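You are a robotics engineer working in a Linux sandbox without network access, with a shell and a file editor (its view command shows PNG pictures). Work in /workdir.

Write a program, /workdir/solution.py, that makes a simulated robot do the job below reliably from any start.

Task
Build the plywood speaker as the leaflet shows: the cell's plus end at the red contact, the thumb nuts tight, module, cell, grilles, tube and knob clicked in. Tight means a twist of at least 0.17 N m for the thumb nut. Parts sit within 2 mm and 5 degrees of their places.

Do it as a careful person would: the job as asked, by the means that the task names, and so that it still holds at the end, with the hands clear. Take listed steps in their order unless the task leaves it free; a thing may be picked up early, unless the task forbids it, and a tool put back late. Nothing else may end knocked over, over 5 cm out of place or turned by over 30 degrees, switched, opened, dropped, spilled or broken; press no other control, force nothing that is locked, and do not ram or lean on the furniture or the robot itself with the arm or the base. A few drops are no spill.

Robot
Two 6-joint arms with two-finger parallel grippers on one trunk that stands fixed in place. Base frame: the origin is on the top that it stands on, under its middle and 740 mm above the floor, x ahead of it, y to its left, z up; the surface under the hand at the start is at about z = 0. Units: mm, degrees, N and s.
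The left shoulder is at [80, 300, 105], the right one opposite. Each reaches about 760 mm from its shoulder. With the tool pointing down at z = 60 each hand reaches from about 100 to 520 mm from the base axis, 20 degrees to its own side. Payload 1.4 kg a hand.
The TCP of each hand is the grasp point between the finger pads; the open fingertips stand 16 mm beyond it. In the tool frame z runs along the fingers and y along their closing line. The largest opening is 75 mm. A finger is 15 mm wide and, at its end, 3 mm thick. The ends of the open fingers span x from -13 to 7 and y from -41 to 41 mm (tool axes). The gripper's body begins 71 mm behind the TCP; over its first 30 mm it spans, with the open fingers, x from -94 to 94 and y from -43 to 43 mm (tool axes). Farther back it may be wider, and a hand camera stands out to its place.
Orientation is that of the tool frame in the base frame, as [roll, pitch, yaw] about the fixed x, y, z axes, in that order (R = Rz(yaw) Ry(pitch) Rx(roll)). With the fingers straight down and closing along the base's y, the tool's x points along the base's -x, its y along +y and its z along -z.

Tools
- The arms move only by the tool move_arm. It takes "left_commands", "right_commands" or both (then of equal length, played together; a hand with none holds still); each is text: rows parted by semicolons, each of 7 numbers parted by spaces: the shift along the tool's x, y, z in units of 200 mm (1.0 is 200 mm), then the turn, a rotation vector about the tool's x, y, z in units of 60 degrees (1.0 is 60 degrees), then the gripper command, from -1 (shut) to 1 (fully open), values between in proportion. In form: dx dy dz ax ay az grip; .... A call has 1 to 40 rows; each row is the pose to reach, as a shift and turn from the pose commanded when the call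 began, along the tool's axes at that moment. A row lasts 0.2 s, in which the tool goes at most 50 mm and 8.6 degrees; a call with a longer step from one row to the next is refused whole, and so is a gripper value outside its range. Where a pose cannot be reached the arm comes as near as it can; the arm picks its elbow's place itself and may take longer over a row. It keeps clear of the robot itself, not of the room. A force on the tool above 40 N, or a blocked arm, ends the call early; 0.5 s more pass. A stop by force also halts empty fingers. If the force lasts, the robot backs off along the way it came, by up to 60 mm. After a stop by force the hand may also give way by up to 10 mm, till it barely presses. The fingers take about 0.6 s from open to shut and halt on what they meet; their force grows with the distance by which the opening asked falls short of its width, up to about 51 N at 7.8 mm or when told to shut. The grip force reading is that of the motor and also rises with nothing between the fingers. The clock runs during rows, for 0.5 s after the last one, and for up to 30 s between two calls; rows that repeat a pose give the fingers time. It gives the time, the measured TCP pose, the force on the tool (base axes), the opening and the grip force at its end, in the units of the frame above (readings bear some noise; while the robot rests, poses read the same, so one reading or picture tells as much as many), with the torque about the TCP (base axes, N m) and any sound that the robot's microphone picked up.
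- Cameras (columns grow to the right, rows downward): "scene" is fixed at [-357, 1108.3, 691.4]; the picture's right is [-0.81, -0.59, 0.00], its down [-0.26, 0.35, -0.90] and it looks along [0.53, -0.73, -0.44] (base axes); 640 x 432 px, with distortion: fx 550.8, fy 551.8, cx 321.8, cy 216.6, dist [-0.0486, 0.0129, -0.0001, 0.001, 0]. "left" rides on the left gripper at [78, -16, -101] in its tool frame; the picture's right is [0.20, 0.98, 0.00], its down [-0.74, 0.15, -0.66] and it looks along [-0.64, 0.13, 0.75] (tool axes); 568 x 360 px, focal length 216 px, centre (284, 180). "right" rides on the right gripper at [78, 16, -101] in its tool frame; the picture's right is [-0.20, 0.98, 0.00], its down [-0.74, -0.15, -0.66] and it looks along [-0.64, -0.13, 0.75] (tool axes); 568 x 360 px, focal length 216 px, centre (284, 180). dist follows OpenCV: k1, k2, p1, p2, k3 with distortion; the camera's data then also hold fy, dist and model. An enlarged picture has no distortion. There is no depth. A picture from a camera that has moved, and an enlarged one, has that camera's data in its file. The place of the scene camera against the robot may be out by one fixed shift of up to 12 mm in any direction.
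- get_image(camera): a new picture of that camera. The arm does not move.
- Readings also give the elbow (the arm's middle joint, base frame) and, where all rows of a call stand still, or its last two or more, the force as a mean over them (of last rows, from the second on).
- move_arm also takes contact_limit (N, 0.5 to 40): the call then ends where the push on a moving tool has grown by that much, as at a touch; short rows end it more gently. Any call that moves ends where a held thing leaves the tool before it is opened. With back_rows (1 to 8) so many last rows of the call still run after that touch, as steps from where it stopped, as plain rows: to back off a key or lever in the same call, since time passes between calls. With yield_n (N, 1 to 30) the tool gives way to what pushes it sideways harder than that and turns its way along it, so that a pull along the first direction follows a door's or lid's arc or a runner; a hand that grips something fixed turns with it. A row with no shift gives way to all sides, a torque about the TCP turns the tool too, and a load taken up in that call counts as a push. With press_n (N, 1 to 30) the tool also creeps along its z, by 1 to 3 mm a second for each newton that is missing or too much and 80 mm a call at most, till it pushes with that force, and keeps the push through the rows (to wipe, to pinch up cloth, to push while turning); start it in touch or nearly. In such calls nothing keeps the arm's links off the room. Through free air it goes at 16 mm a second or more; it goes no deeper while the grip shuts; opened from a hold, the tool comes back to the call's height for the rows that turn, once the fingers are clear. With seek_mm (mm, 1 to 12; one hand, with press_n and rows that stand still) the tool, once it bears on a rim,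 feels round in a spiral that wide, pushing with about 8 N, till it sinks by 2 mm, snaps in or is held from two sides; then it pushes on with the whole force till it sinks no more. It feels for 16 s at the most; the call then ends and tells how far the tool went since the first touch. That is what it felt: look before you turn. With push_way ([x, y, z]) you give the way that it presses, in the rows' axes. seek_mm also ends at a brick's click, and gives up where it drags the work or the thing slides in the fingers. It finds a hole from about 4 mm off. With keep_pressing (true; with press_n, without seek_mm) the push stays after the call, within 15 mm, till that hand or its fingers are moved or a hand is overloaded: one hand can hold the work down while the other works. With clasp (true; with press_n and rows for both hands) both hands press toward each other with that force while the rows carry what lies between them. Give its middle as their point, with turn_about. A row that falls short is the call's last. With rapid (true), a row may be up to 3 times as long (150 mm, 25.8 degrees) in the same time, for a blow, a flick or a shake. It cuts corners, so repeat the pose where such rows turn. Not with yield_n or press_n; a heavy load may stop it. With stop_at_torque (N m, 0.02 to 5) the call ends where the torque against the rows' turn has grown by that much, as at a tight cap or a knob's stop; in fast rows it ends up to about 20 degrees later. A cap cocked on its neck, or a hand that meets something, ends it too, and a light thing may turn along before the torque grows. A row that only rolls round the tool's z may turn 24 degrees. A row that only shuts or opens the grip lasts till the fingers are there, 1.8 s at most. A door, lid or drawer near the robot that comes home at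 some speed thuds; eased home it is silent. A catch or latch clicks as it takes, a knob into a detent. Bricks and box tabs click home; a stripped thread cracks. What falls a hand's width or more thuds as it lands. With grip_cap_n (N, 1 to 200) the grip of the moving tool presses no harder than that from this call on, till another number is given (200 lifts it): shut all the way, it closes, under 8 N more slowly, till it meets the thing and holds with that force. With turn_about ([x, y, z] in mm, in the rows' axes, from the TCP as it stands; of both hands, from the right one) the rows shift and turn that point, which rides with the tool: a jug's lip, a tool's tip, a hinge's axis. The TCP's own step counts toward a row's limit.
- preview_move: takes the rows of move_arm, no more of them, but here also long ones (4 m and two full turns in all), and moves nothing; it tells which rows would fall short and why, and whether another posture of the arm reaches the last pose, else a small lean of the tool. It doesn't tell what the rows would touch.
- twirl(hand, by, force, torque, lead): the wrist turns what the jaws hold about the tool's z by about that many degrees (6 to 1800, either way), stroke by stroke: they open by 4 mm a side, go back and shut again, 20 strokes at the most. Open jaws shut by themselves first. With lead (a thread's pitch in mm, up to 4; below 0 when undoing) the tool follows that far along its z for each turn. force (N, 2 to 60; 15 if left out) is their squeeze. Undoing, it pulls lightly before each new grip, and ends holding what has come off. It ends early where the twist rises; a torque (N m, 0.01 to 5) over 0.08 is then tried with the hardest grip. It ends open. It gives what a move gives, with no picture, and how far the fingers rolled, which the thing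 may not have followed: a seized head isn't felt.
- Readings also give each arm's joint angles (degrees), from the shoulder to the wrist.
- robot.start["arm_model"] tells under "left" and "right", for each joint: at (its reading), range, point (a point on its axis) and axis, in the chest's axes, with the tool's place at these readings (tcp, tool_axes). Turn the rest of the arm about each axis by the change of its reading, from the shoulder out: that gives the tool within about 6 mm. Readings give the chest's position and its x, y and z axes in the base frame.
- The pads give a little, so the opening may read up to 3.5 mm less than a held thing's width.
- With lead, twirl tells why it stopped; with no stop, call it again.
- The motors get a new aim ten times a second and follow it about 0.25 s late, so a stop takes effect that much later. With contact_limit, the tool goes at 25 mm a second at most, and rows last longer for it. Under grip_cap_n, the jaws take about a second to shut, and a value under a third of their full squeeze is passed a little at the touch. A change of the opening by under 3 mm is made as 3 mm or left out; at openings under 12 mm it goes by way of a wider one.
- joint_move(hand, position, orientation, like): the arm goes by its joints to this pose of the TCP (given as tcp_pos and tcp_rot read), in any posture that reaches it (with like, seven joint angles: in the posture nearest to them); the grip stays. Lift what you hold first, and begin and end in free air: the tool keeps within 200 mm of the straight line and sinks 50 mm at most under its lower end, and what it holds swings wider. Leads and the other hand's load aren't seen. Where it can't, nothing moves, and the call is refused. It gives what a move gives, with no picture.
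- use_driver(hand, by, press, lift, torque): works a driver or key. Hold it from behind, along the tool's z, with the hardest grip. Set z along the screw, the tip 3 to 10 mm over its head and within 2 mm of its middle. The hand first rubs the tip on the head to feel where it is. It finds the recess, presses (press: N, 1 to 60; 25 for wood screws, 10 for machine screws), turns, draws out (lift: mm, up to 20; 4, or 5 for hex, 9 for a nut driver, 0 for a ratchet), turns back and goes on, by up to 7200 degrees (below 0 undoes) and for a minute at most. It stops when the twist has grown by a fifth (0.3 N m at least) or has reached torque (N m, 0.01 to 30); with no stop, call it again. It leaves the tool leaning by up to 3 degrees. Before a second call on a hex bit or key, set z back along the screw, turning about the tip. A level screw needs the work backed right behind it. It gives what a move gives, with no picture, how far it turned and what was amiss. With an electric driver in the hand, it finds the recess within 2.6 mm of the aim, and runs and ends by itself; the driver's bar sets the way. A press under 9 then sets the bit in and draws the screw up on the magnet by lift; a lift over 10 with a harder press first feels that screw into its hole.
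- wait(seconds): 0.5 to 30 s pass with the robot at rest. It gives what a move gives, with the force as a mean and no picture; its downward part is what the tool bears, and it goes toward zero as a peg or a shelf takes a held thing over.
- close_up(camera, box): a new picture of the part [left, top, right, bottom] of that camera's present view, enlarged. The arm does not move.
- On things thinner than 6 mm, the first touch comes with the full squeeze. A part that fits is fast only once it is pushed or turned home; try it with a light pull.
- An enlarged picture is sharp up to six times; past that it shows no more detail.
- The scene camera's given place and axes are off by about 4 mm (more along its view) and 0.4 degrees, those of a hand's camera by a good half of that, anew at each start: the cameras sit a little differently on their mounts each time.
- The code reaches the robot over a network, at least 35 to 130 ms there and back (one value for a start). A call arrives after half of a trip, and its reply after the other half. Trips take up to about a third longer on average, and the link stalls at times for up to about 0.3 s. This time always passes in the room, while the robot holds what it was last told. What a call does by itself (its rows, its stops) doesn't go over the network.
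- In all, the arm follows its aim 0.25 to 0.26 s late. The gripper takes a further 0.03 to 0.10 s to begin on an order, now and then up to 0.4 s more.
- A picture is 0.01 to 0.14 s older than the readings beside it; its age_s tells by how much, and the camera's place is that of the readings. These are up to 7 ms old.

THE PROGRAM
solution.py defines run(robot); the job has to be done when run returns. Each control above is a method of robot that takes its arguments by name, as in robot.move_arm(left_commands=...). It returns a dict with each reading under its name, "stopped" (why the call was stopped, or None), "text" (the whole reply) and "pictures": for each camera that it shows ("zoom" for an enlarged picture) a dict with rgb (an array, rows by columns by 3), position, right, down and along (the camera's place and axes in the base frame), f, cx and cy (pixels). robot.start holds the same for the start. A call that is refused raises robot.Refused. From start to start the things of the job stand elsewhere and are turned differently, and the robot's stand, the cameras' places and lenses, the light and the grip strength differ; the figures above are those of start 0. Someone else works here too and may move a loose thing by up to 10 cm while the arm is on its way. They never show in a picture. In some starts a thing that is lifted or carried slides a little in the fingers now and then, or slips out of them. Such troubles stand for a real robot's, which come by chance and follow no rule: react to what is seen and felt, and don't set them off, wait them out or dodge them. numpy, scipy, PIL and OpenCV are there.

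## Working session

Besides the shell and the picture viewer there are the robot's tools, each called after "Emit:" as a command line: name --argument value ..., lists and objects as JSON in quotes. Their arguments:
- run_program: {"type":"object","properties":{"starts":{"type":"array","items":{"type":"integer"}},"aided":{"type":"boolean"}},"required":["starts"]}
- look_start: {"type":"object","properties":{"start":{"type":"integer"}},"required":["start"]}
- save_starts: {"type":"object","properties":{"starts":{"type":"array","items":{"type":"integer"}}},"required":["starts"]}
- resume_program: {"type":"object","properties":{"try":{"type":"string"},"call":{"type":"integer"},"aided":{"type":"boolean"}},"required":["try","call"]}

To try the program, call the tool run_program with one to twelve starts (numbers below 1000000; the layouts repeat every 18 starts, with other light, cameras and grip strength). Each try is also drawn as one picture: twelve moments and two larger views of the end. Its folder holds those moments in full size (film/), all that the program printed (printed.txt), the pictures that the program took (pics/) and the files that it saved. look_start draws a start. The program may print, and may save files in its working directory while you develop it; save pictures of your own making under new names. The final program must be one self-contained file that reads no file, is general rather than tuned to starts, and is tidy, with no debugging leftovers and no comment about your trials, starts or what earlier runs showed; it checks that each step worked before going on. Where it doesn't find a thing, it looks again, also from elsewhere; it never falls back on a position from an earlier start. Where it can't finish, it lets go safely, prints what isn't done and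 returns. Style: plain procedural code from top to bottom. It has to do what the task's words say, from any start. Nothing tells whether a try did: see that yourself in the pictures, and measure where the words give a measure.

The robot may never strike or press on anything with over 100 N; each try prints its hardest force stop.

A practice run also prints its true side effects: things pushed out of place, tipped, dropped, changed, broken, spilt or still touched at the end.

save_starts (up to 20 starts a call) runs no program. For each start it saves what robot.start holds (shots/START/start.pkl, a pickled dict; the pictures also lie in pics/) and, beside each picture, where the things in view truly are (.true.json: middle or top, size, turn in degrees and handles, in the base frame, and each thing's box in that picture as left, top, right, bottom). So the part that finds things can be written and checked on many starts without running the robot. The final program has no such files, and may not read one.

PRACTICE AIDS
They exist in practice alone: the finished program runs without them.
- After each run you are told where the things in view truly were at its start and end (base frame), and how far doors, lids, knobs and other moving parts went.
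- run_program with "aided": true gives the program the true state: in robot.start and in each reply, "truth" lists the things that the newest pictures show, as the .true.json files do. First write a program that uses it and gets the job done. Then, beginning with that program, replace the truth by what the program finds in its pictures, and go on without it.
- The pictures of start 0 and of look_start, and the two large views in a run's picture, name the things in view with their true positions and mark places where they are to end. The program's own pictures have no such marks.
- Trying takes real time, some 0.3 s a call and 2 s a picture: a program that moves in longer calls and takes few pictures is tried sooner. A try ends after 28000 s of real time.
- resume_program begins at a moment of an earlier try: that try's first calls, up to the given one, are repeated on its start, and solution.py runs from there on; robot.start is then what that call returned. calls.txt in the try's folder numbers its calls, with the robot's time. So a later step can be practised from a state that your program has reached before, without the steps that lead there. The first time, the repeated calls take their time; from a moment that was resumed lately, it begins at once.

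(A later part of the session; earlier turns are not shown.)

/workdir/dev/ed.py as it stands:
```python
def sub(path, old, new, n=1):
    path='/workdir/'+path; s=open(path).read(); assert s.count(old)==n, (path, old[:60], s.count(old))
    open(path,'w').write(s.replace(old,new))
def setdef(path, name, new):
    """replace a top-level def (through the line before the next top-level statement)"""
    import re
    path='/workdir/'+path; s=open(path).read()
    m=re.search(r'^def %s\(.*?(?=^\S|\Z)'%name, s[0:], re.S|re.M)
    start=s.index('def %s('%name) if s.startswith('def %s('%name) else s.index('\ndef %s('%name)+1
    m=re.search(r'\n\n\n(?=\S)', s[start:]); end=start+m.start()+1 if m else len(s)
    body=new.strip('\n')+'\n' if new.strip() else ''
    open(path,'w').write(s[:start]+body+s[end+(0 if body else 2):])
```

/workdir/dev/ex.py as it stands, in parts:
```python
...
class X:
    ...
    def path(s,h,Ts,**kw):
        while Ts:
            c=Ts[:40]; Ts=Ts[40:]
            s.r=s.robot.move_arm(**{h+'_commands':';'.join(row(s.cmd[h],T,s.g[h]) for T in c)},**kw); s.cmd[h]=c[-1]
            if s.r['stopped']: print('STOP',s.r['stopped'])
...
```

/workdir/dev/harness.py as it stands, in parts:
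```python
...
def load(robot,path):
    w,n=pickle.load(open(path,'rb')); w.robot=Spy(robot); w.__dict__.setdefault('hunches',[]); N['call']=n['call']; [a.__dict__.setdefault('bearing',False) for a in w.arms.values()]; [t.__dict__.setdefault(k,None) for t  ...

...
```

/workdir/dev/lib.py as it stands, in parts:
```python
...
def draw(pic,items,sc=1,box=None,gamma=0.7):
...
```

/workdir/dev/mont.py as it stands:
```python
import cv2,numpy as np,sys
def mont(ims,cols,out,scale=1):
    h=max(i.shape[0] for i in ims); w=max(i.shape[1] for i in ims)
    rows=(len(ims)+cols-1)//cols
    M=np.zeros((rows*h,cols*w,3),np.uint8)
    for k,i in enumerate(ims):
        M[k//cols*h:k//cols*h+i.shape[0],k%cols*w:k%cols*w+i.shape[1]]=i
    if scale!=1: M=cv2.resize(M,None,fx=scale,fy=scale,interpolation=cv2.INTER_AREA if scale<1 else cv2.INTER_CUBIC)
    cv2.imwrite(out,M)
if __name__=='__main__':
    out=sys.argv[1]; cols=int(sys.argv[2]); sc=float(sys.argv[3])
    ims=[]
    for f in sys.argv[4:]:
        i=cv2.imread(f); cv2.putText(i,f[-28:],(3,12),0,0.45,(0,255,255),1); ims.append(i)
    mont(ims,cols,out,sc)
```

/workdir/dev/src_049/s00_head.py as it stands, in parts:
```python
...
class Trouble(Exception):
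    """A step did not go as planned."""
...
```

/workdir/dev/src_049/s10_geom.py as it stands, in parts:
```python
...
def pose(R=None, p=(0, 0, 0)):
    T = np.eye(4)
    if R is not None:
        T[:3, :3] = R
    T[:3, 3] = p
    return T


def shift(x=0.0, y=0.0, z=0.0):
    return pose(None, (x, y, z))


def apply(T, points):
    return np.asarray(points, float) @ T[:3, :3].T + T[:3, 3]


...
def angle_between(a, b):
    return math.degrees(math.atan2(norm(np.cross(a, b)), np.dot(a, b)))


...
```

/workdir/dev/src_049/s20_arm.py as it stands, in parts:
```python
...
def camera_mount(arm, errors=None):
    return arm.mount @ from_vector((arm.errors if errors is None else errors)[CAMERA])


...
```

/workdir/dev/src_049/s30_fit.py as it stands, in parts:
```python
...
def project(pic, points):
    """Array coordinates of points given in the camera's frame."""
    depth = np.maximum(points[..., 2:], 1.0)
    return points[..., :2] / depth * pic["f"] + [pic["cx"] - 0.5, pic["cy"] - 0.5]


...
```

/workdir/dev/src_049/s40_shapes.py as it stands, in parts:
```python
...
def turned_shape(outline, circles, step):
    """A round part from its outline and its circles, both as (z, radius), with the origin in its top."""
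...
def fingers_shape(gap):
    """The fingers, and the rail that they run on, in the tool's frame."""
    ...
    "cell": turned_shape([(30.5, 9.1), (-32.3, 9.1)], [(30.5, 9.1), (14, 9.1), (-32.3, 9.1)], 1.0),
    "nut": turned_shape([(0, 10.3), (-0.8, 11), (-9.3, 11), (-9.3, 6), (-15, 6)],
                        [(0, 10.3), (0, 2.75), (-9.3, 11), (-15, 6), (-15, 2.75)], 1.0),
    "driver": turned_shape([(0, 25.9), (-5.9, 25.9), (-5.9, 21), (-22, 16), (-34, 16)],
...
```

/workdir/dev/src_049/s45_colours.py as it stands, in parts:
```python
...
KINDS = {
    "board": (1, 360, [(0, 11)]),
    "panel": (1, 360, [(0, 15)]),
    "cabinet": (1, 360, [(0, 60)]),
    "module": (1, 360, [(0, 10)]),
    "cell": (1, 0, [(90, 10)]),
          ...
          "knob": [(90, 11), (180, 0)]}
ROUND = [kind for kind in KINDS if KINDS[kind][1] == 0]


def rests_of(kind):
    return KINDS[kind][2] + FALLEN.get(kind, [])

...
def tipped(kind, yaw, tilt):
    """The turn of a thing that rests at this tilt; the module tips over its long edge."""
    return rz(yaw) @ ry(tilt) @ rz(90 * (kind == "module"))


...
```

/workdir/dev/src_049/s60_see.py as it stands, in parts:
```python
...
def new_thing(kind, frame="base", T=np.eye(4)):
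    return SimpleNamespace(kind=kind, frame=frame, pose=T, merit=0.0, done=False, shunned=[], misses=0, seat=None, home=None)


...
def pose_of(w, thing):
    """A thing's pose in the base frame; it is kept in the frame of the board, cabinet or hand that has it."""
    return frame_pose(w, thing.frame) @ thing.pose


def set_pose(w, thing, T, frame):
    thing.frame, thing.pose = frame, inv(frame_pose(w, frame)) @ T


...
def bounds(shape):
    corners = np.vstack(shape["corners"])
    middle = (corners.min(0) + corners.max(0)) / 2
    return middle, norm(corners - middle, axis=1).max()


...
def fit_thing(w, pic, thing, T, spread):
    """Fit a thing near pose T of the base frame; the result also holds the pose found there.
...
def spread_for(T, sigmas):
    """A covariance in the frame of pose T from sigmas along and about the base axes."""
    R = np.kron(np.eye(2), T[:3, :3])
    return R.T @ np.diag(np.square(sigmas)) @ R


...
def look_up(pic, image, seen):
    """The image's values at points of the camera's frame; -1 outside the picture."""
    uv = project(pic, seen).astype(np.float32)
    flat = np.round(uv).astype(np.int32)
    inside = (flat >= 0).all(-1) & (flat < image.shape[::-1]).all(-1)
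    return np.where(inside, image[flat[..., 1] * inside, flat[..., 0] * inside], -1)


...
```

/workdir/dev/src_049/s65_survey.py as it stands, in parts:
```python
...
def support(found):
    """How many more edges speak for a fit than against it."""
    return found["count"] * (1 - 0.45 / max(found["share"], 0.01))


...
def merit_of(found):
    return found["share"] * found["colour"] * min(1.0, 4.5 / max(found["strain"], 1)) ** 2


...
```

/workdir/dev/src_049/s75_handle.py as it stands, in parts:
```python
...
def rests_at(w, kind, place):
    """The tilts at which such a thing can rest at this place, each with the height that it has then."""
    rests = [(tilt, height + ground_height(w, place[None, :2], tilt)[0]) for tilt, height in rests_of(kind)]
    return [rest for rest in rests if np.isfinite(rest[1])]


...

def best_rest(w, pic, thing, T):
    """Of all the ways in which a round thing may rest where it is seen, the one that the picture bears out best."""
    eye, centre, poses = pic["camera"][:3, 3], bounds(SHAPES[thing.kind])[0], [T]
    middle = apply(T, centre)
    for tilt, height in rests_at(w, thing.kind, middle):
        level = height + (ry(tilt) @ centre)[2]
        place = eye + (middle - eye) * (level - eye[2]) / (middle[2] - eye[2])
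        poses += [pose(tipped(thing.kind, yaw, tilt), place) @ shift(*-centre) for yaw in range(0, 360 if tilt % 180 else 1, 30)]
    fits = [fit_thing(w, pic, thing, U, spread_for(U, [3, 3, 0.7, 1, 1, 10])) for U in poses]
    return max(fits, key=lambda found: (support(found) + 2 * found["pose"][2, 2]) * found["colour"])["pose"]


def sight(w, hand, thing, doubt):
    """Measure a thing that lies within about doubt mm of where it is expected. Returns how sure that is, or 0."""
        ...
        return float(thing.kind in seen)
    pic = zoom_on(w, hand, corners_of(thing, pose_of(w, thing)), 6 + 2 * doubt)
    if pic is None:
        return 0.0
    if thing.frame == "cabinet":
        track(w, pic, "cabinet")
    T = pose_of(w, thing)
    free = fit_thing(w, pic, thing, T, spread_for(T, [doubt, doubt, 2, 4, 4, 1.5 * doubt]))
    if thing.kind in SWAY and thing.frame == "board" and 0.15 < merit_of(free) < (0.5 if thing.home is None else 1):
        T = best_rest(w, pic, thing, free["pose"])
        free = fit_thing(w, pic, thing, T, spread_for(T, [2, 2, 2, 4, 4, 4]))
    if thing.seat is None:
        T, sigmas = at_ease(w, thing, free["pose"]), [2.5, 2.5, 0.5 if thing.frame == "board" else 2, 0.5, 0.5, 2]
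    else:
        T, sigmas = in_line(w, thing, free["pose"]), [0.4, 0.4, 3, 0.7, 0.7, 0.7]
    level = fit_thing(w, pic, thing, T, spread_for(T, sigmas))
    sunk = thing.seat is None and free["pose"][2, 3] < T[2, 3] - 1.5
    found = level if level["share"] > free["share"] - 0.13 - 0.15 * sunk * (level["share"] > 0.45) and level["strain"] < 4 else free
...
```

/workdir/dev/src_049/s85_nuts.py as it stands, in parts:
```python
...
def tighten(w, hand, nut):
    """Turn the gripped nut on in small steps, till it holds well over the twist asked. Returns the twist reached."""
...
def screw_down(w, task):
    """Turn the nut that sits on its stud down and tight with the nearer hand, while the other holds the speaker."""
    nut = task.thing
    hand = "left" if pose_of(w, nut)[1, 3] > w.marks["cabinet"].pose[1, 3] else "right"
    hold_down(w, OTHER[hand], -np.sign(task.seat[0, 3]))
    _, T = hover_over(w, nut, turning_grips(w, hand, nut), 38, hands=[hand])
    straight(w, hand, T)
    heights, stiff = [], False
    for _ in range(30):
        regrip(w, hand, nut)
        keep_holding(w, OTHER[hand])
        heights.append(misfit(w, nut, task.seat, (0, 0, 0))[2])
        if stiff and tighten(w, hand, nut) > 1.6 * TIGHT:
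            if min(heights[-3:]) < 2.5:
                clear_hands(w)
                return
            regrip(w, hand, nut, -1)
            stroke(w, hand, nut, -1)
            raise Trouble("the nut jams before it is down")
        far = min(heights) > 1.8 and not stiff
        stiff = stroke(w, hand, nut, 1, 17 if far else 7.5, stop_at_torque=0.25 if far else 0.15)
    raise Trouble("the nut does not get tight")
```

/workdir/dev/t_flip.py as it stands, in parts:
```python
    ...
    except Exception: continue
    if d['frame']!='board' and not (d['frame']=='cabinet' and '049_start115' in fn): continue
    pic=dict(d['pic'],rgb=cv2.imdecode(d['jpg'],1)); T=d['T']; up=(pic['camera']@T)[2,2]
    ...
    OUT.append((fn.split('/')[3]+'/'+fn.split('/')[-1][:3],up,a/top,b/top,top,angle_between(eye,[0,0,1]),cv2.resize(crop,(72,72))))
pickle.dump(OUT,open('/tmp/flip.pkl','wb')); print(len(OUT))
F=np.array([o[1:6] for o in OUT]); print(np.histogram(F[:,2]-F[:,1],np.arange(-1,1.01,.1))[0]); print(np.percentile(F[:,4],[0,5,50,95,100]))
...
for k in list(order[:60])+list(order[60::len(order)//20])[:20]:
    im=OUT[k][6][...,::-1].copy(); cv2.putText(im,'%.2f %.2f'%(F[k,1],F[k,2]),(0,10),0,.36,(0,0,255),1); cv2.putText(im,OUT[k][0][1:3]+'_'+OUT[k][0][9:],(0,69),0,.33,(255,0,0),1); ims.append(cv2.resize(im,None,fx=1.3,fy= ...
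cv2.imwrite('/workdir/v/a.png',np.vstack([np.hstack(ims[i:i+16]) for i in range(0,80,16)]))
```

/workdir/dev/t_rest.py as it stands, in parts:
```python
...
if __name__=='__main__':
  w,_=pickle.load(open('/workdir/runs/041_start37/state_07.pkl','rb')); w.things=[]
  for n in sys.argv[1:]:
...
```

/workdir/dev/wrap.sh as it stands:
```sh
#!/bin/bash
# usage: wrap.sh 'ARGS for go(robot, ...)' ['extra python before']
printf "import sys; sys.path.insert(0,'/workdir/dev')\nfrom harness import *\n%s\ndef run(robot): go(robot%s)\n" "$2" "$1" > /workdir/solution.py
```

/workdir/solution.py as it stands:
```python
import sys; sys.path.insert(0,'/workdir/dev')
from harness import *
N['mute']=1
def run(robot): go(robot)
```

View /workdir/v/a.png

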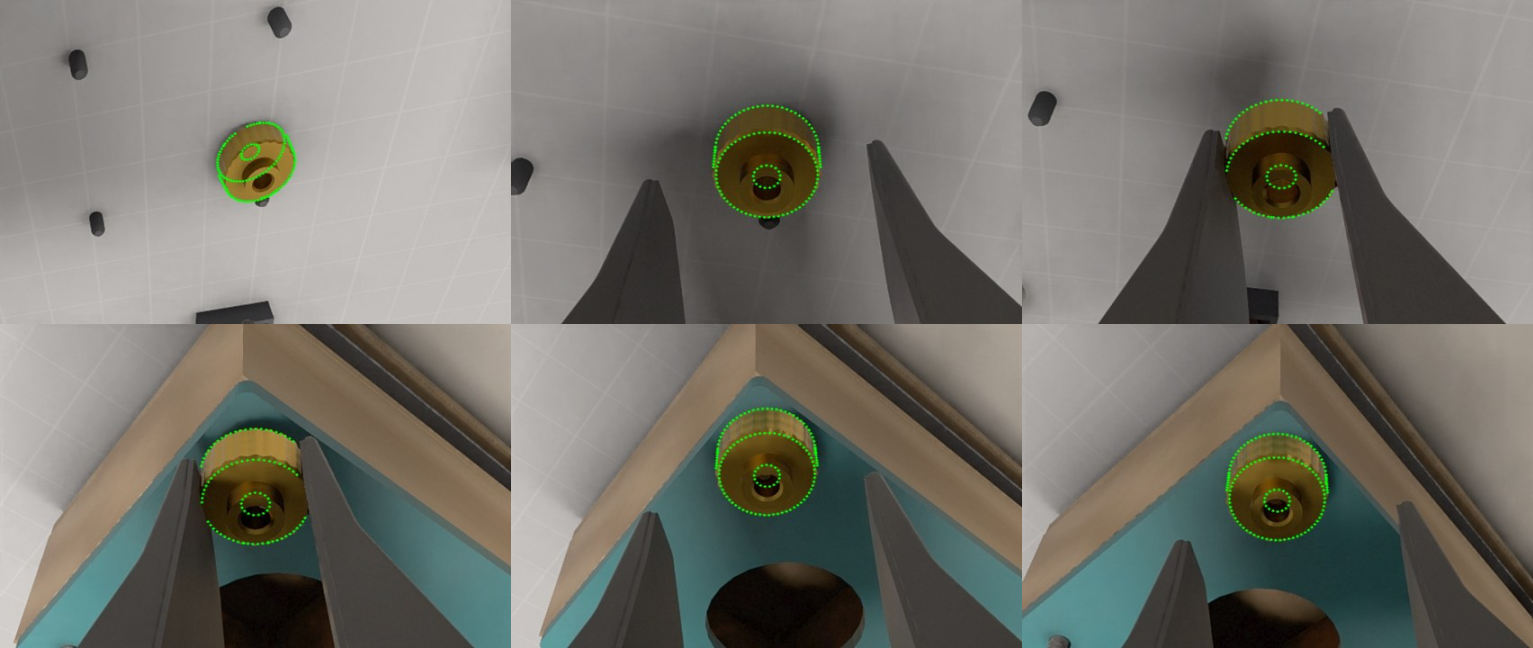

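```bash
cd /workdir/dev; cat > t_flip2.py <<'E'
from lib import *
OUT=pickle.load(open('/tmp/flip.pkl','rb')); F=np.array([o[1:6] for o in OUT])
order=np.argsort(F[:,2]-F[:,1]); ims=[]
for k in list(order[:80:2])+list(order[80::17])[:40]:
    im=cv2.resize(OUT[k][6][...,::-1],(94,94)); cv2.putText(im,'%.2f %.2f'%(F[k,1],F[k,2]),(0,10),0,.4,(0,0,255),1); cv2.putText(im,OUT[k][0][1:3]+'_'+OUT[k][0][9:],(0,90),0,.4,(255,0,0),1); ims.append(im)
cv2.imwrite('/workdir/v/a.png',np.vstack([np.hstack(ims[i:i+16]) for i in range(0,80,16)]))
E
python3 t_flip2.py
```

```text
(no output)
```

View /workdir/v/a.png

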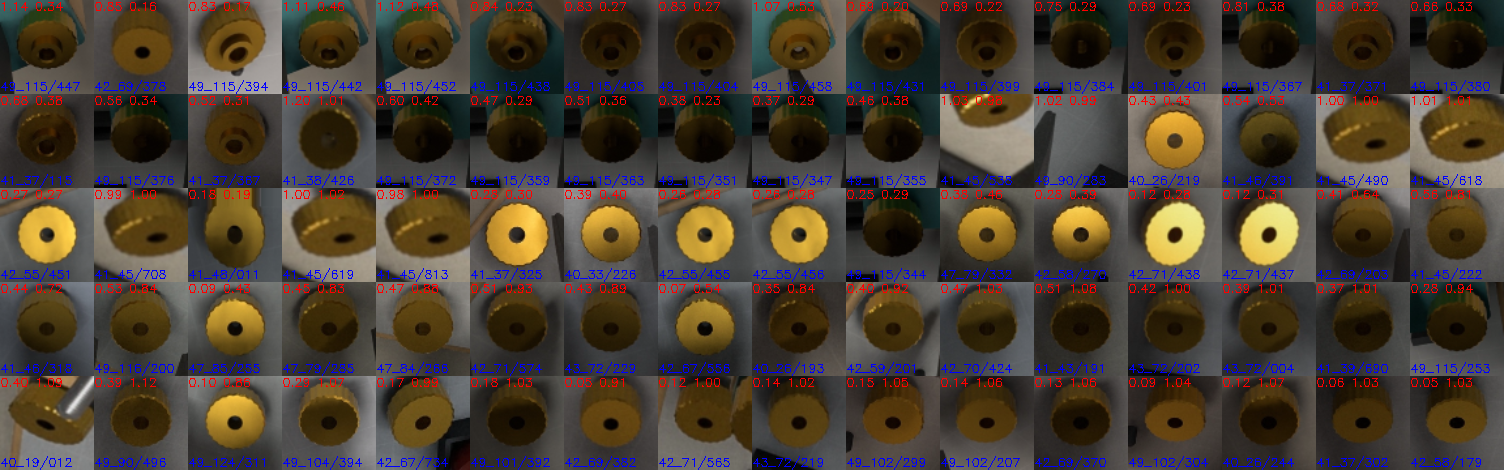

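```bash
cd /workdir/dev; export OMP_NUM_THREADS=1; grep "FOUND \(knob\|grille\)" ../runs/04[0-9]*/log.txt | cut -c9-110; cat > t_flipk.py <<'E'
import sys
from lib import *
OUT=[]
for fn in sorted(glob.glob('/workdir/runs/04[0-9]*/dbg/*_knob.jpg')):
    try: d=pickle.load(open(fn[:-9]+'.pkl','rb'))
    except Exception: continue
    if d['frame']!='board': continue
    pic=dict(d['pic'],rgb=cv2.imdecode(d['jpg'],1)); T=d['T']; up=(pic['camera']@T)[2,2]
    if abs(up)<0.9: continue
    if up<0: T=T@pose(rx(180),(0,0,-16.5))
    light=cv2.GaussianBlur(pic['rgb'].astype(np.float32).mean(2),(0,0),1.0)
    def ring(z,r): return look_up(pic,light,apply(T,[rz(a)@[r,0,z] for a in range(0,360,20)]))
    a,top=np.median(ring(0,1.5)),np.median(ring(0,7))
    uv=project(pic,T[:3,3])
    if min(a,top)<0: continue
    s=pic['f']/T[2,3]*20; crop=cv2.getRectSubPix(pic['rgb'],(int(2*s),int(2*s)),tuple(map(float,uv)))
    OUT.append((fn.split('/')[3]+'/'+fn.split('/')[-1][:3],up,a/top,cv2.resize(crop,(94,94))))
OUT.sort(key=lambda o:o[2]); print(len(OUT)); ims=[]
for o in (OUT[:16]+OUT[16::max(1,(len(OUT)-16)//15)])[:32]:
    im=o[3][...,::-1].copy(); cv2.putText(im,'%.2f %.0f'%(o[2],o[1]),(0,10),0,.4,(0,0,255),1); cv2.putText(im,o[0][1:3]+'_'+o[0][9:],(0,90),0,.4,(255,0,0),1); ims.append(im)
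ims+=[ims[0]*0]*(32-len(ims))
cv2.imwrite('/workdir/v/a.png',np.vstack([np.hstack(ims[i:i+16]) for i in range(0,32,16)]))
E
python3 t_flipk.py
```

```text
040_start21/log.txt:[611] FOUND grille (502.3 -369.5 7.6) tilt 19 merit 0.55
041_start39/log.txt:[1484] FOUND grille (555.2 -376.0 18.6) tilt 19 merit 0.56
041_start39/log.txt:[1505] FOUND grille (558.2 -377.1 18.5) tilt 19 merit 0.53
041_start39/log.txt:[1526] FOUND grille (559.0 -378.8 22.0) tilt 1 merit 0.67
041_start43/log.txt:[596] FOUND grille (405.5 -153.1 21.2) tilt 0 merit 0.80
042_start67/log.txt:[1286] FOUND knob (298.2 -254.7 27.5) tilt 0 merit 0.87
042_start69/log.txt:[1058] FOUND grille (484.5 -297.4 10.0) tilt 0 merit 0.71
046_start78/log.txt:[2176] FOUND grille (407.2 -255.2 21.3) tilt 0 merit 0.78
046_start78/log.txt:[2260] FOUND grille (55.6 293.6 -0.1) tilt 180 merit 0.50
046_start78/log.txt:[2337] FOUND grille (55.5 285.2 0.8) tilt 174 merit 0.51
046_start78/log.txt:[2351] FOUND grille (461.5 220.9 14.8) tilt 34 merit 0.50
046_start78/log.txt:[2380] FOUND grille (469.7 120.4 13.5) tilt 32 merit 0.55
046_start78/log.txt:[2410] FOUND grille (55.9 293.7 -0.2) tilt 180 merit 0.51
046_start78/log.txt:[2422] FOUND grille (50.9 -289.6 -1.2) tilt 164 merit 0.56
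046_start78/log.txt:[2447] FOUND grille (50.8 308.8 -7.9) tilt 177 merit 0.50
046_start78/log.txt:[2506] FOUND grille (51.7 -284.8 1.4) tilt 170 merit 0.60
046_start78/log.txt:[2582] FOUND grille (54.6 275.5 5.2) tilt 173 merit 0.60
046_start78/log.txt:[2732] FOUND knob (332.8 -379.7 27.8) tilt 0 merit 0.83
046_start79/log.txt:[1759] FOUND grille (410.8 -215.9 21.1) tilt 0 merit 0.77
046_start79/log.txt:[2055] FOUND grille (380.5 -485.9 5.5) tilt 164 merit 0.94
046_start79/log.txt:[2139] FOUND grille (76.6 278.0 5.0) tilt 173 merit 0.61
046_start79/log.txt:[2161] FOUND grille (76.9 283.0 4.2) tilt 174 merit 0.60
046_start79/log.txt:[2181] FOUND grille (77.3 291.2 3.3) tilt 175 merit 0.51
046_start79/log.txt:[2200] FOUND grille (75.5 278.9 6.9) tilt 174 merit 0.61
046_start79/log.txt:[2233] FOUND grille (55.6 -276.2 5.4) tilt 172 merit 0.52
046_start79/log.txt:[2297] FOUND grille (245.8 423.2 4.2) tilt 28 merit 0.68
046_start79/log.txt:[2352] FOUND grille (206.8 -476.7 0.8) tilt 179 merit 0.51
046_start79/log.txt:[2416] FOUND grille (247.3 420.9 3.4) tilt 31 merit 0.59
046_start79/log.txt:[2469] FOUND grille (206.8 -480.1 0.1) tilt 179 merit 0.54
046_start79/log.txt:[2525] FOUND grille (207.3 -479.1 0.4) tilt 180 merit 0.53
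046_start79/log.txt:[2579] FOUND grille (195.5 -475.3 -2.0) tilt 170 merit 0.56
046_start79/log.txt:[2678] FOUND grille (432.9 -486.6 5.4) tilt 163 merit 0.97
046_start79/log.txt:[2830] FOUND knob (332.8 -284.5 27.8) tilt 0 merit 0.79
046_start79/log.txt:[3751] FOUND knob (352.6 105.4 22.1) tilt 90 merit 0.52
046_start79/log.txt:[3953] FOUND knob (555.0 -237.4 17.4) tilt 86 merit 0.53
046_start79/log.txt:[3999] FOUND knob (355.6 134.5 22.2) tilt 90 merit 0.62
046_start80/log.txt:[1331] FOUND grille (413.5 -176.7 21.1) tilt 0 merit 0.74
046_start80/log.txt:[1431] FOUND grille (455.2 -278.1 18.5) tilt 21 merit 0.75
046_start80/log.txt:[1570] FOUND knob (110.2 345.3 16.5) tilt 0 merit 0.58
046_start80/log.txt:[1630] FOUND knob (121.2 309.5 22.1) tilt 90 merit 0.56
046_start80/log.txt:[1727] FOUND knob (298.6 -267.5 27.5) tilt 0 merit 0.91
046_start81/log.txt:[696] FOUND grille (442.5 -124.3 21.4) tilt 0 merit 0.73
046_start81/log.txt:[847] FOUND grille (234.8 -364.3 -2.9) tilt 163 merit 0.58
046_start81/log.txt:[1107] FOUND grille (310.1 -367.0 -4.9) tilt 158 merit 0.92
046_start81/log.txt:[1130] FOUND grille (266.3 -380.3 3.2) tilt 161 merit 0.71
046_start81/log.txt:[1153] FOUND grille (500.7 -391.1 -5.5) tilt 159 merit 0.92
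046_start81/log.txt:[1178] FOUND grille (234.9 -411.0 0.8) tilt 159 merit 0.76
046_start81/log.txt:[1201] FOUND grille (233.2 -366.6 -3.4) tilt 163 merit 0.60
046_start81/log.txt:[1226] FOUND grille (236.6 -410.5 2.2) tilt 161 merit 0.69
046_start81/log.txt:[1251] FOUND grille (229.0 -405.6 5.8) tilt 161 merit 0.65
046_start81/log.txt:[1401] FOUND knob (377.7 -236.6 28.0) tilt 1 merit 0.81
046_start82/log.txt:[1405] FOUND grille (397.4 -163.0 21.1) tilt 0 merit 0.79
046_start82/log.txt:[1472] FOUND grille (412.3 -287.0 21.1) tilt 0 merit 0.71
046_start82/log.txt:[1593] FOUND knob (286.5 -219.5 27.7) tilt 0 merit 0.94
046_start83/log.txt:[465] FOUND grille (437.2 -214.1 21.2) tilt 0 merit 0.77
046_start83/log.txt:[550] FOUND grille (240.6 -466.6 8.7) tilt 163 merit 0.93
046_start83/log.txt:[572] FOUND grille (239.1 -468.1 7.3) tilt 162 merit 0.96
046_start83/log.txt:[594] FOUND grille (237.0 -466.3 7.9) tilt 162 merit 0.97
046_start83/log.txt:[645] FOUND grille (472.6 -307.4 21.1) tilt 0 merit 0.81
046_start83/log.txt:[829] FOUND knob (354.3 -285.7 27.8) tilt 0 merit 0.78
046_start84/log.txt:[1729] FOUND grille (448.5 -127.2 21.1) tilt 0 merit 0.75
046_start84/log.txt:[1755] FOUND grille (445.4 -126.2 21.1) tilt 0 merit 0.77
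046_start84/log.txt:[1815] FOUND grille (448.2 -252.8 21.1) tilt 0 merit 0.72
046_start84/log.txt:[1979] FOUND knob (339.1 -231.3 27.5) tilt 0 merit 0.88
047_start78/log.txt:[980] FOUND grille (429.7 -280.7 21.1) tilt 0 merit 0.77
047_start78/log.txt:[1051] FOUND knob (327.7 -364.7 27.7) tilt 0 merit 0.79
047_start79/log.txt:[769] FOUND grille (435.8 -236.1 21.1) tilt 0 merit 0.77
047_start79/log.txt:[844] FOUND knob (332.7 -274.0 27.7) tilt 0 merit 0.85
047_start82/log.txt:[692] FOUND grille (412.7 -177.3 21.0) tilt 0 merit 0.80
047_start82/log.txt:[761] FOUND knob (299.2 -250.0 27.6) tilt 0 merit 0.84
047_start84/log.txt:[734] FOUND grille (435.9 -175.3 21.1) tilt 0 merit 0.77
047_start84/log.txt:[803] FOUND knob (334.5 -218.5 27.6) tilt 0 merit 0.82
047_start85/log.txt:[625] FOUND grille (387.4 -188.8 21.0) tilt 0 merit 0.77
047_start85/log.txt:[699] FOUND knob (286.3 -226.3 27.6) tilt 0 merit 0.82
497
```

View /workdir/v/a.png

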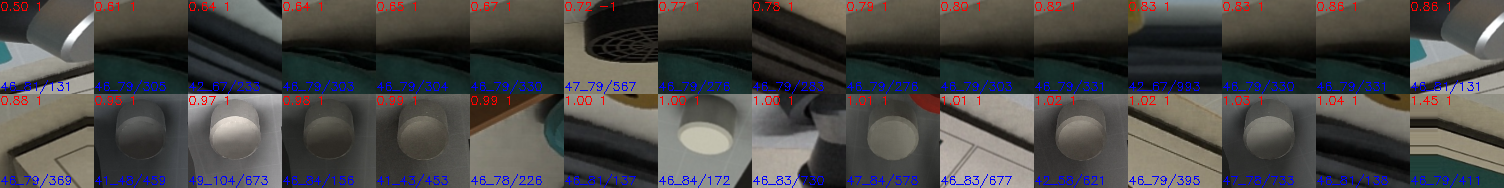

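```bash
cd /workdir/dev; python3 - <<'E'
from ed import *
sub('src/s45_colours.py','''ROUND = [kind for kind in KINDS if KINDS[kind][1] == 0]
''','''ROUND = [kind for kind in KINDS if KINDS[kind][1] == 0]
# For things whose outline is alike either way up: the turn that shows them so, and as height and radius in the
# upright pose a ring that is light and a ring that lies in the dark bore when they are in truth upside down.
BORES = {"nut": (pose(rx(180), (0, 0, -9.3)), (0, 1.5), (5.7, 1.5)), "knob": (pose(rx(180), (0, 0, -16.5)), (0, 7), (0, 1.5))}
''')
setdef('src/s75_handle.py','best_rest','''
def wrong_way_up(w, pic, thing, T):
    """Whether a nut's or knob's bore, or in doubt what was known before, speaks against its way up at pose T."""
    if thing.kind not in BORES or abs(T[2, 2]) < 0.95:
        return False
    over, *rings = BORES[thing.kind]
    upright, shades = inv(pic["camera"]) @ (T if T[2, 2] > 0 else T @ over), pic["rgb"].mean(2)
    light, bore = (np.median(look_up(pic, shades, apply(upright, [rz(a) @ [radius, 0, z] for a in range(0, 360, 10)])))
                   for z, radius in rings)
    upturned = 0 <= bore < light * (1.33 if pose_of(w, thing)[2, 2] < -0.9 else 0.75)
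    return upturned == (T[2, 2] > 0)


def best_rest(w, pic, thing, T):
    """Of all the ways in which a round thing may rest where it is seen, the one that the picture bears out best."""
    eye, centre, poses = pic["camera"][:3, 3], bounds(SHAPES[thing.kind])[0], [T]
    middle = apply(T, centre)
    for tilt, height in rests_at(w, thing.kind, middle):
        level = height + (ry(tilt) @ centre)[2]
        place = eye + (middle - eye) * (level - eye[2]) / (middle[2] - eye[2])
        poses += [pose(tipped(thing.kind, yaw, tilt), place) @ shift(*-centre) for yaw in range(0, 360 if tilt % 180 else 1, 30)]
    fits = [fit_thing(w, pic, thing, U, spread_for(U, [3, 3, 0.7, 1, 1, 10])) for U in poses]
    best = max(fits, key=lambda found: (support(found) + 2 * found["pose"][2, 2]) * found["colour"])["pose"]
    if wrong_way_up(w, pic, thing, best):
        return min((found["pose"] for found in fits), key=lambda U: U[2, 2] * best[2, 2])
    return best
''')
sub('src/s75_handle.py','''    if thing.kind in SWAY and thing.frame == "board" and 0.15 < merit_of(free) < (0.5 if thing.home is None else 1):
''','''    doubtful = merit_of(free) < (0.5 if thing.home is None else 1) or wrong_way_up(w, pic, thing, free["pose"])
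    if thing.kind in SWAY and thing.frame == "board" and doubtful and merit_of(free) > 0.15:
''')
sub('src/s85_nuts.py','''        if stiff and tighten(w''','''        if heights[-1] < -3.2:
            nut.pose, nut.seat, task.thing = nut.pose @ BORES["nut"][0], None, None
            raise Trouble("the nut sits upside down")
        if stiff and tighten(w''')
E
cat > t_flip3.py <<'E'
# replays sight's choice on logged nut pictures
import sys,lib
from lib import *
def replay_pkl(run,n):
    d=pickle.load(open(f'/workdir/runs/{run}/dbg/{n:03d}.pkl','rb'))
    w=pickle.load(open(f'/workdir/runs/{run}/state_survey.pkl','rb'))[0]; w.marks['board'].pose=d['board']; w.things=[w.marks['board']]
    h=d['pic']['hand']; pic=dict(d['pic'],rgb=cv2.imdecode(d['jpg'],1),fingers=(fingers_shape(d['gap']),inv(camera_mount(w.arms[h])),0.8))
    th=new_thing(d['kind']); set_pose(w,th,pic['camera']@d['guess'],'board'); lib.look=lambda w,h:[]; lib.zoom_on=lambda *a:pic
    s=''
    for _ in range(2):
        m=lib.sight(w,h,th,5); T=pose_of(w,th); s+=' | m %.2f %s tilt %.0f'%(m,T[:3,3].round(1),angle_between(T[:3,2],[0,0,1]))
    print(run,n,s)
for run,ns in (('049_start115',(392,399,404,253)),('041_start37',(115,371,387,302,325)),('042_start69',(378,382,203)),('041_start38',(426,)),('041_start48',(391,11)),('040_start26',(219,)),('049_start104',(673,))):
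    for n in ns: replay_pkl(run,n)
E
OMP_NUM_THREADS=1 python3 t_flip3.py; cd ..; grep -n -B8 -A6 "!.*44\|! move_arm [a-zA-Z].*force" runs/049_start104/log.txt | grep -v "fit#" | cut -c1-200 | head -40
```

```text
049_start115 392  | m 0.48 [ 251.  -236.6   21.9] tilt 90 | m 0.48 [ 251.  -236.3   21.9] tilt 90
049_start115 399  | m 0.59 [ 261.5 -233.2   11.1] tilt 180 | m 0.62 [ 262.3 -232.8   11. ] tilt 180
049_start115 404  | m 0.50 [ 261.3 -233.3   11.2] tilt 180 | m 0.62 [ 262.4 -233.1   11. ] tilt 180
049_start115 253  | m 0.63 [202.6 127.2  96. ] tilt 0 | m 0.63 [202.6 127.2  96.1] tilt 0
113-[122]  dip 5 (269.9 4.0 69.2) (-0.8 -1.2 1.1)
114-[123]  push (6.0) (270.2 3.6 68.4) F (0.4 1.3 5.5) clicks 0
115-[124]  push (12.0) (270.7 3.4 67.6) F (0.6 0.7 11.8) clicks 0
116-[125]  push (18.0) (271.1 3.2 66.8) F (-2.3 -0.9 17.0) clicks 0
117-[126]  push (24.0) (271.4 2.9 66.1) F (-1.6 -0.7 23.6) clicks 0
118-[127]  push (30.0) (271.6 1.5 63.4) F (-2.9 -2.2 27.0) clicks 0
119-[128]  push (35.0) (271.1 0.7 59.6) F (-2.3 -0.3 31.7) clicks 0
120-[129]  push (39.0) (271.1 0.9 58.5) F (-3.2 -1.5 36.4) clicks 0
121:[130]      ! move_arm stopped in row 3 (right hand): the force on the tool passed its limit at 44 N (the readings are from after the stop); the commanded pose is now the measured one [] 
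122-[130]  push (54.0) (269.9 2.1 64.7) F (-1.1 -0.2 3.7) clicks 0
123-[131]  push (2.0) (269.8 2.0 64.9) F (-1.2 0.1 4.3) clicks 0
124-[134]  open_to 38 gap 38.1 force 0Traceback (most recent call last):
  File "/workdir/dev/t_flip3.py", line 14, in <module>
    for n in ns: replay_pkl(run,n)
                 ~~~~~~~~~~^^^^^^^
  File "/workdir/dev/t_flip3.py", line 5, in replay_pkl
    d=pickle.load(open(f'/workdir/runs/{run}/dbg/{n:03d}.pkl','rb'))
                  ~~~~^^^^^^^^^^^^^^^^^^^^^^^^^^^^^^^^^^^^^^^^^^^^^
FileNotFoundError: [Errno 2] No such file or directory: '/workdir/runs/041_start37/dbg/115.pkl'
```

```bash
cd /workdir; awk -F'[][]' '$2>=100 && $2<=165' runs/049_start104/log.txt | grep -v "fit#.* \(board\|panel\|cabinet\)" | cut -c1-150 | grep -v "^\[12[3-9]\|^\[130" | head -48; ls runs/049_start104/dbg/*cell.jpg | xargs -n1 basename | tr '\n' ' '
```

```text
[102]    fit#42 cell z2.1 e0.92 c0.97 n145 s2.7 d (-0.4 -0.9 0.5) (-1.1 0.0 0.0)
[102]    fit#43 cell z2.1 e0.91 c0.97 n148 s2.6 d (-1.0 -0.5 5.3) (-1.3 0.0 -0.1)
[102]   held (18.2 0.0 13.0) z (-1.000 0.001 0.003) gap 16.5
[102]  watch (1.04 0.88 5.90)(0.1 -0.7 0.2)
[102] lower_in True
[103] push (6.0) (267.8 -14.8 55.1) F (-0.6 1.6 4.8) clicks 0
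[104] push (12.0) (267.3 -14.9 54.3) F (-0.4 -0.3 8.6) clicks 0
[105] push (2.0) (268.3 -14.4 54.9) F (-1.5 3.1 0.0) clicks 0
[107] open_to 24 gap 23.7 force 0
[110] fit#48 cell z2.6 e0.87 c0.92 n196 s0.9 d (-0.5 0.1 1.1) (-0.7 0.0 0.5)
[110] fit#49 cell z2.6 e0.88 c0.92 n193 s2.3 d (0.5 0.1 1.7) (-0.8 0.0 0.9)
[111]  travel left (240.1 371.2 160.6) q (-19 -6 103 87 92 -5) miss (-0.1 -0.0 -0.1 0.1 0.3 0.0)
[112]  travel right (269.4 6.3 104.0) q (50 28 74 79 88 51) miss (0.3 0.1 -0.6 0.3 -0.2 0.2)
[114]  fit#54 cell z3.6 e0.82 c0.84 n181 s0.3 d (-0.5 -0.1 0.2) (-0.3 0.0 0.3)
[114]  fit#55 cell z3.6 e0.82 c0.84 n181 s2.1 d (-0.0 0.0 0.0) (-0.8 0.0 1.3)
[115]  open_to 0 gap 0.0 force 44
[121]  settle True tol 0.6 (0.0 -0.2 0.1) (0.1 0.2 0.4)
[122]  dip 5 (269.9 4.0 69.2) (-0.8 -1.2 1.1)
[131]  push (2.0) (269.8 2.0 64.9) F (-1.2 0.1 4.3) clicks 0
[134]  open_to 38 gap 38.1 force 0
[136]  fit#60 cell z3.6 e0.82 c0.79 n176 s1.8 d (-1.1 -0.2 -2.6) (0.2 0.0 -0.2)
[136]  fit#61 cell z3.6 e0.82 c0.79 n178 s2.1 d (-0.1 -0.4 -1.9) (-0.5 0.0 1.1)
[136] PRESSED cell clicked False
[137]  travel right (267.6 3.5 97.3) q (59 30 72 78 88 -30) miss (-0.1 -0.3 0.4 -0.2 0.0 0.1)
[139]  fit#66 cell z3.2 e0.89 c1.00 n201 s0.4 d (0.2 -0.2 0.5) (-0.8 -0.0 -0.2)
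[139]  fit#67 cell z3.2 e0.87 c1.00 n200 s2.1 d (0.2 -0.2 -0.8) (-1.0 0.0 0.9)
[140]  open_to 0 gap 0.0 force 43
[143]  settle True tol 0.6 (-0.1 0.1 0.9) (0.2 -0.0 0.1)
[144]  dip 5 (269.0 5.1 65.2) (-0.7 -2.6 0.2)
[145]  push (6.0) (269.1 5.6 64.9) F (0.6 0.8 5.1) clicks 0
[146]  push (12.0) (269.1 5.8 64.0) F (0.9 -0.7 10.5) clicks 0
[147]      ! move_arm None ['heard: snap'] 
[147]  push (18.0) (269.0 5.8 59.8) F (-1.5 -1.0 14.5) clicks 1
[148]  push (2.0) (269.3 5.6 61.2) F (1.2 0.7 3.8) clicks 1
[150]  open_to 38 gap 38.1 force 0
[152]  fit#72 cell z3.2 e0.90 c1.00 n195 s1.1 d (-0.4 -1.4 -1.5) (0.3 0.0 -0.1)
[152]  fit#73 cell z3.2 e0.89 c1.00 n195 s1.9 d (0.0 -0.2 -2.6) (-0.5 0.0 0.8)
[152] PRESSED cell clicked True
[152] FINAL cell (0.24 0.03 -0.43)(-0.0 -0.5 0.8)
[152] SAVED 01 call 152 t 208.7
[152] ===== module t=209 wall 841
[152] PLAN module (238 176 21) left cost 6.1 lean 15 stop None t=209
[153] travel right (238.9 -369.2 160.9) q (-18 -7 103 85 89 -8) miss (0.3 -0.4 0.1 0.0 0.3 0.0)
[154] travel left (238.2 182.3 92.5) q (32 -14 124 65 78 -53) miss (-0.1 -0.5 0.1 -0.0 0.3 0.1)
[156] fit#77 module z3.3 e0.78 c0.92 n246 s0.4 d (0.3 -0.1 -0.5) (-0.3 -0.4 0.0)
[156] fit#78 module z3.3 e0.78 c0.94 n244 s0.7 d (0.1 0.2 -0.0) (-0.1 -0.2 -0.0)
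[157] settle True tol 1.5 (-0.6 -0.2 0.2) (0.3 -0.0 -0.0)
[159] fit#81 module z3.3 e0.77 c0.96 n237 s0.5 d (0.2 -0.2 -0.6) (-0.1 0.1 -0.0)
016_cell.jpg 017_cell.jpg 018_cell.jpg 021_cell.jpg 022_cell.jpg 023_cell.jpg 024_cell.jpg 025_cell.jpg 030_cell.jpg 031_cell.jpg 036_cell.jpg 037_cell.jpg 042_cell.jpg 043_cell.jpg 048_cell.jpg 049_cell.jpg 054_cell.jpg 055_cell.jpg 060_cell.jpg 061_cell.jpg 066_cell.jpg 067_cell.jpg 072_cell.jpg 073_cell.jpg 
```

```bash
cd /workdir/dev; export OMP_NUM_THREADS=1; cat > /tmp/c.py <<'E'
import sys; sys.path.insert(0,'/workdir/dev')
from lib import *
ims=[]
for n in (394,399,404,407):
    d=pickle.load(open(f'/workdir/runs/049_start115/dbg/{n:03d}.pkl','rb')); pic=dict(d['pic'],rgb=cv2.imdecode(d['jpg'],1)); T0=d['T']@BORES['nut'][0]; out=''
    for r,z,c in ((6,-15,0),(5.5,-15,0),(5,-15,0),(4.5,-15,0),(5,-14.5,0),(5,-15,1),(5.5,-15,1),(4.5,-15,1)):
        s=turned_shape([(0, 10.3), (-0.8, 11), (-9.3, 11), (-9.3, r), (z, r)],[(0, 10.3), (0, 2.75), (-9.3, 11), (z, r), (z, 2.75)]+[(-9.8,r)]*c, 1.0)
        fo=fit(pic,s,T0,[1,1,1,1,1,.01],(),5); out+=' %.1f/%.1f/%d: %.2f %d |'%(r,z,c,fo['share'],fo['count'])
        if (r,z,c)==(6,-15,0):
            uv=project(pic,T0[:3,3]); q=pic['f']/T0[2,3]*18; g=min(3,200/np.percentile(cv2.getRectSubPix(pic['rgb'],(int(q),int(q)),tuple(map(float,uv))),98))
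            im=draw(dict(pic,rgb=np.clip(pic['rgb']*g,0,255).astype(np.uint8)),[(s,fo['T'],[])]); ims.append(cv2.resize(cv2.getRectSubPix(im,(int(2*q),int(2*q)),tuple(map(float,uv+[0,q/4]))),(380,380)))
    print(n,out)
cv2.imwrite('/workdir/v/a.png',np.hstack(ims))
E
python3 /tmp/c.py
```

```text
394  6.0/-15.0/0: 0.69 113 | 5.5/-15.0/0: 0.70 112 | 5.0/-15.0/0: 0.64 101 | 4.5/-15.0/0: 0.61 94 | 5.0/-14.5/0: 0.73 115 | 5.0/-15.0/1: 0.66 115 | 5.5/-15.0/1: 0.71 129 | 4.5/-15.0/1: 0.57 98 |
399  6.0/-15.0/0: 0.56 86 | 5.5/-15.0/0: 0.73 108 | 5.0/-15.0/0: 0.59 87 | 4.5/-15.0/0: 0.56 80 | 5.0/-14.5/0: 0.65 96 | 5.0/-15.0/1: 0.59 96 | 5.5/-15.0/1: 0.71 120 | 4.5/-15.0/1: 0.52 82 |
404  6.0/-15.0/0: 0.52 79 | 5.5/-15.0/0: 0.67 101 | 5.0/-15.0/0: 0.53 78 | 4.5/-15.0/0: 0.52 75 | 5.0/-14.5/0: 0.59 88 | 5.0/-15.0/1: 0.54 88 | 5.5/-15.0/1: 0.66 112 | 4.5/-15.0/1: 0.49 78 |
407  6.0/-15.0/0: 0.52 83 | 5.5/-15.0/0: 0.62 97 | 5.0/-15.0/0: 0.51 79 | 4.5/-15.0/0: 0.48 73 | 5.0/-14.5/0: 0.55 85 | 5.0/-15.0/1: 0.52 89 | 5.5/-15.0/1: 0.64 112 | 4.5/-15.0/1: 0.45 75 |
```

View /workdir/v/a.png

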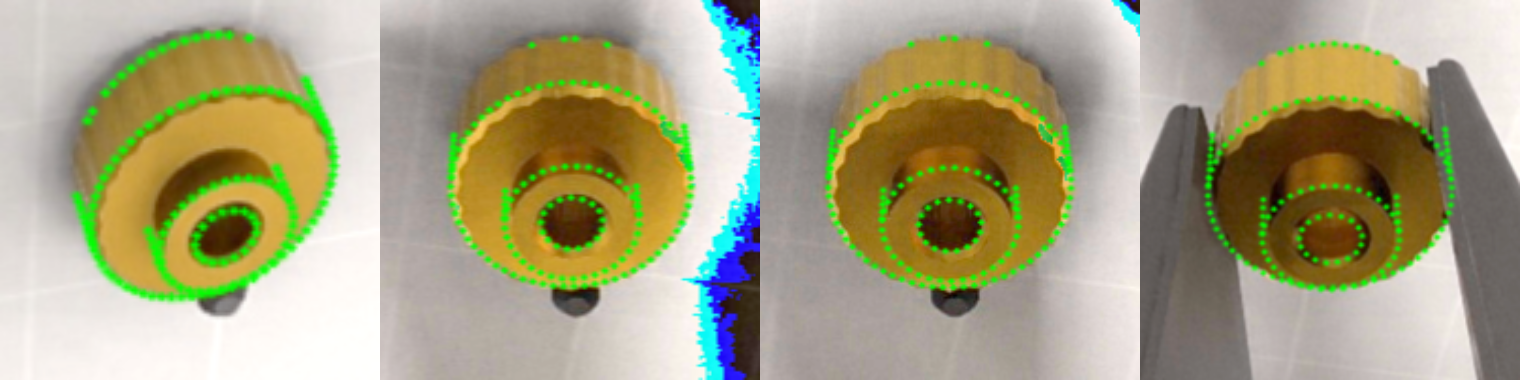

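```bash
cd /workdir/dev; export OMP_NUM_THREADS=1; python3 - <<'E'
from ed import *
sub('src/s40_shapes.py','''[(0, 10.3), (-0.8, 11), (-9.3, 11), (-9.3, 6), (-15, 6)],
                        [(0, 10.3), (0, 2.75), (-9.3, 11), (-15, 6), (-15, 2.75)], 1.0)''','''[(0, 10.3), (-0.8, 11), (-9.3, 11), (-9.3, 5.5), (-15, 5.5)],
                        [(0, 10.3), (0, 2.75), (-9.3, 11), (-9.8, 5.5), (-15, 5.5), (-15, 2.75)], 1.0)''')
sub('dev/t_flip3.py',"d=pickle.load(open(f'/workdir/runs/{run}/dbg/{n:03d}.pkl','rb'))","d=pickle.load(open(f'/workdir/runs/{run}/dbg/{n:03d}.pkl','rb')) if os.path.exists(f'/workdir/runs/{run}/dbg/{n:03d}.pkl') else pickle.load(open(f'/workdir/runs/{run}/dbg/1{n:03d}.pkl','rb'))")
sub('dev/t_flip3.py',"import sys,lib","import sys,lib,os")
sub('dev/t_flip3.py',"th=new_thing(d['kind']);","th=new_thing(d['kind']); th.home=np.zeros(3);")
E
python3 t_flip3.py 2>&1 | tail -20; cd ..; dev/wrap.sh ",'/workdir/runs/049_start115/state_07.pkl'" "N['mute']=1
_sd=lib.screw_down
def sd(w,t): log('SCREW',rel(w,t.thing,t.seat)); raise SystemExit
lib.screw_down=sd"; sed -n 655,659p runs/049_start115/calls.txt | cut -c1-100
```

```text
049_start115 392  | m 0.75 [ 260.6 -232.9   11.2] tilt 180 | m 0.75 [ 260.6 -232.9   11.2] tilt 180
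049_start115 399  | m 0.70 [ 261.5 -233.2   11.2] tilt 180 | m 0.70 [ 261.5 -233.2   11.2] tilt 180
049_start115 404  | m 0.64 [ 261.3 -233.3   11.2] tilt 180 | m 0.64 [ 261.3 -233.3   11.2] tilt 180
049_start115 253  | m 0.63 [202.6 127.2  96.1] tilt 0 | m 0.63 [202.6 127.1  96.1] tilt 0
Traceback (most recent call last):
  File "/workdir/dev/t_flip3.py", line 14, in <module>
    for n in ns: replay_pkl(run,n)
                 ~~~~~~~~~~^^^^^^^
  File "/workdir/dev/t_flip3.py", line 5, in replay_pkl
    d=pickle.load(open(f'/workdir/runs/{run}/dbg/{n:03d}.pkl','rb')) if os.path.exists(f'/workdir/runs/{run}/dbg/{n:03d}.pkl') else pickle.load(open(f'/workdir/runs/{run}/dbg/1{n:03d}.pkl','rb'))
                                                                                                                                                ~~~~^^^^^^^^^^^^^^^^^^^^^^^^^^^^^^^^^^^^^^^^^^^^^^
FileNotFoundError: [Errno 2] No such file or directory: '/workdir/runs/041_start37/dbg/1115.pkl'
655 897.4 s move_arm
656 898.4 s move_arm
657 900.4 s move_arm
658 903.7 s move_arm
659 906.5 s move_arm
```

```bash
cd /workdir/dev; export OMP_NUM_THREADS=1; cat > t_flip3.py <<'E'
# replays sight's choice on logged nut and knob pictures; lists those that come out upturned
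import sys,lib,os
from lib import *
n=0
for run in sorted(glob.glob('/workdir/runs/04[12379]_*')):
  if not os.path.exists(run+'/state_survey.pkl'): continue
  w=pickle.load(open(run+'/state_survey.pkl','rb'))[0]; w.things=[w.marks['board']]; last=None
  for fn in sorted(glob.glob(run+'/dbg/*_nut.jpg')+glob.glob(run+'/dbg/*_knob.jpg')):
    d=pickle.load(open(fn.rsplit('_',1)[0]+'.pkl','rb'))
    if d['frame']!='board' or last==len(d['jpg']): continue
    last=len(d['jpg']); w.marks['board'].pose=d['board']
    h=d['pic']['hand']; pic=dict(d['pic'],rgb=cv2.imdecode(d['jpg'],1),fingers=(fingers_shape(d['gap']),inv(camera_mount(w.arms[h])),0.8))
    th=new_thing(d['kind']); set_pose(w,th,pic['camera']@d['guess'],'board'); lib.look=lambda w,h:[]; lib.zoom_on=lambda *a:pic
    before=pose_of(w,th)[2,2]; m=lib.sight(w,h,th,3); T=pose_of(w,th); n+=1
    if m and (T[2,2]<-.9 or before<-.9): print(fn[14:],'m %.2f %.1f -> %.1f'%(m,before,T[2,2]),flush=True)
print(n)
E
timeout 550 python3 t_flip3.py 2>&1 | tail -40
```

```text
041_start37/dbg/042_nut.jpg m 0.59 -1.0 -> 1.0
041_start37/dbg/1155_nut.jpg m 0.68 1.0 -> -1.0
041_start37/dbg/325_nut.jpg m 0.53 -1.0 -> -1.0
041_start37/dbg/328_nut.jpg m 0.48 -1.0 -> -1.0
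041_start37/dbg/331_nut.jpg m 0.51 -1.0 -> -1.0
041_start37/dbg/334_nut.jpg m 0.50 -1.0 -> -1.0
041_start37/dbg/366_nut.jpg m 0.75 1.0 -> -1.0
041_start37/dbg/370_nut.jpg m 0.73 1.0 -> -1.0
041_start45/dbg/490_nut.jpg m 0.72 -1.0 -> 0.7
041_start45/dbg/537_nut.jpg m 0.62 -1.0 -> 0.7
041_start45/dbg/618_nut.jpg m 0.61 -1.0 -> 0.0
041_start45/dbg/708_nut.jpg m 0.71 -1.0 -> 0.7
041_start45/dbg/812_nut.jpg m 0.74 -1.0 -> 0.7
```

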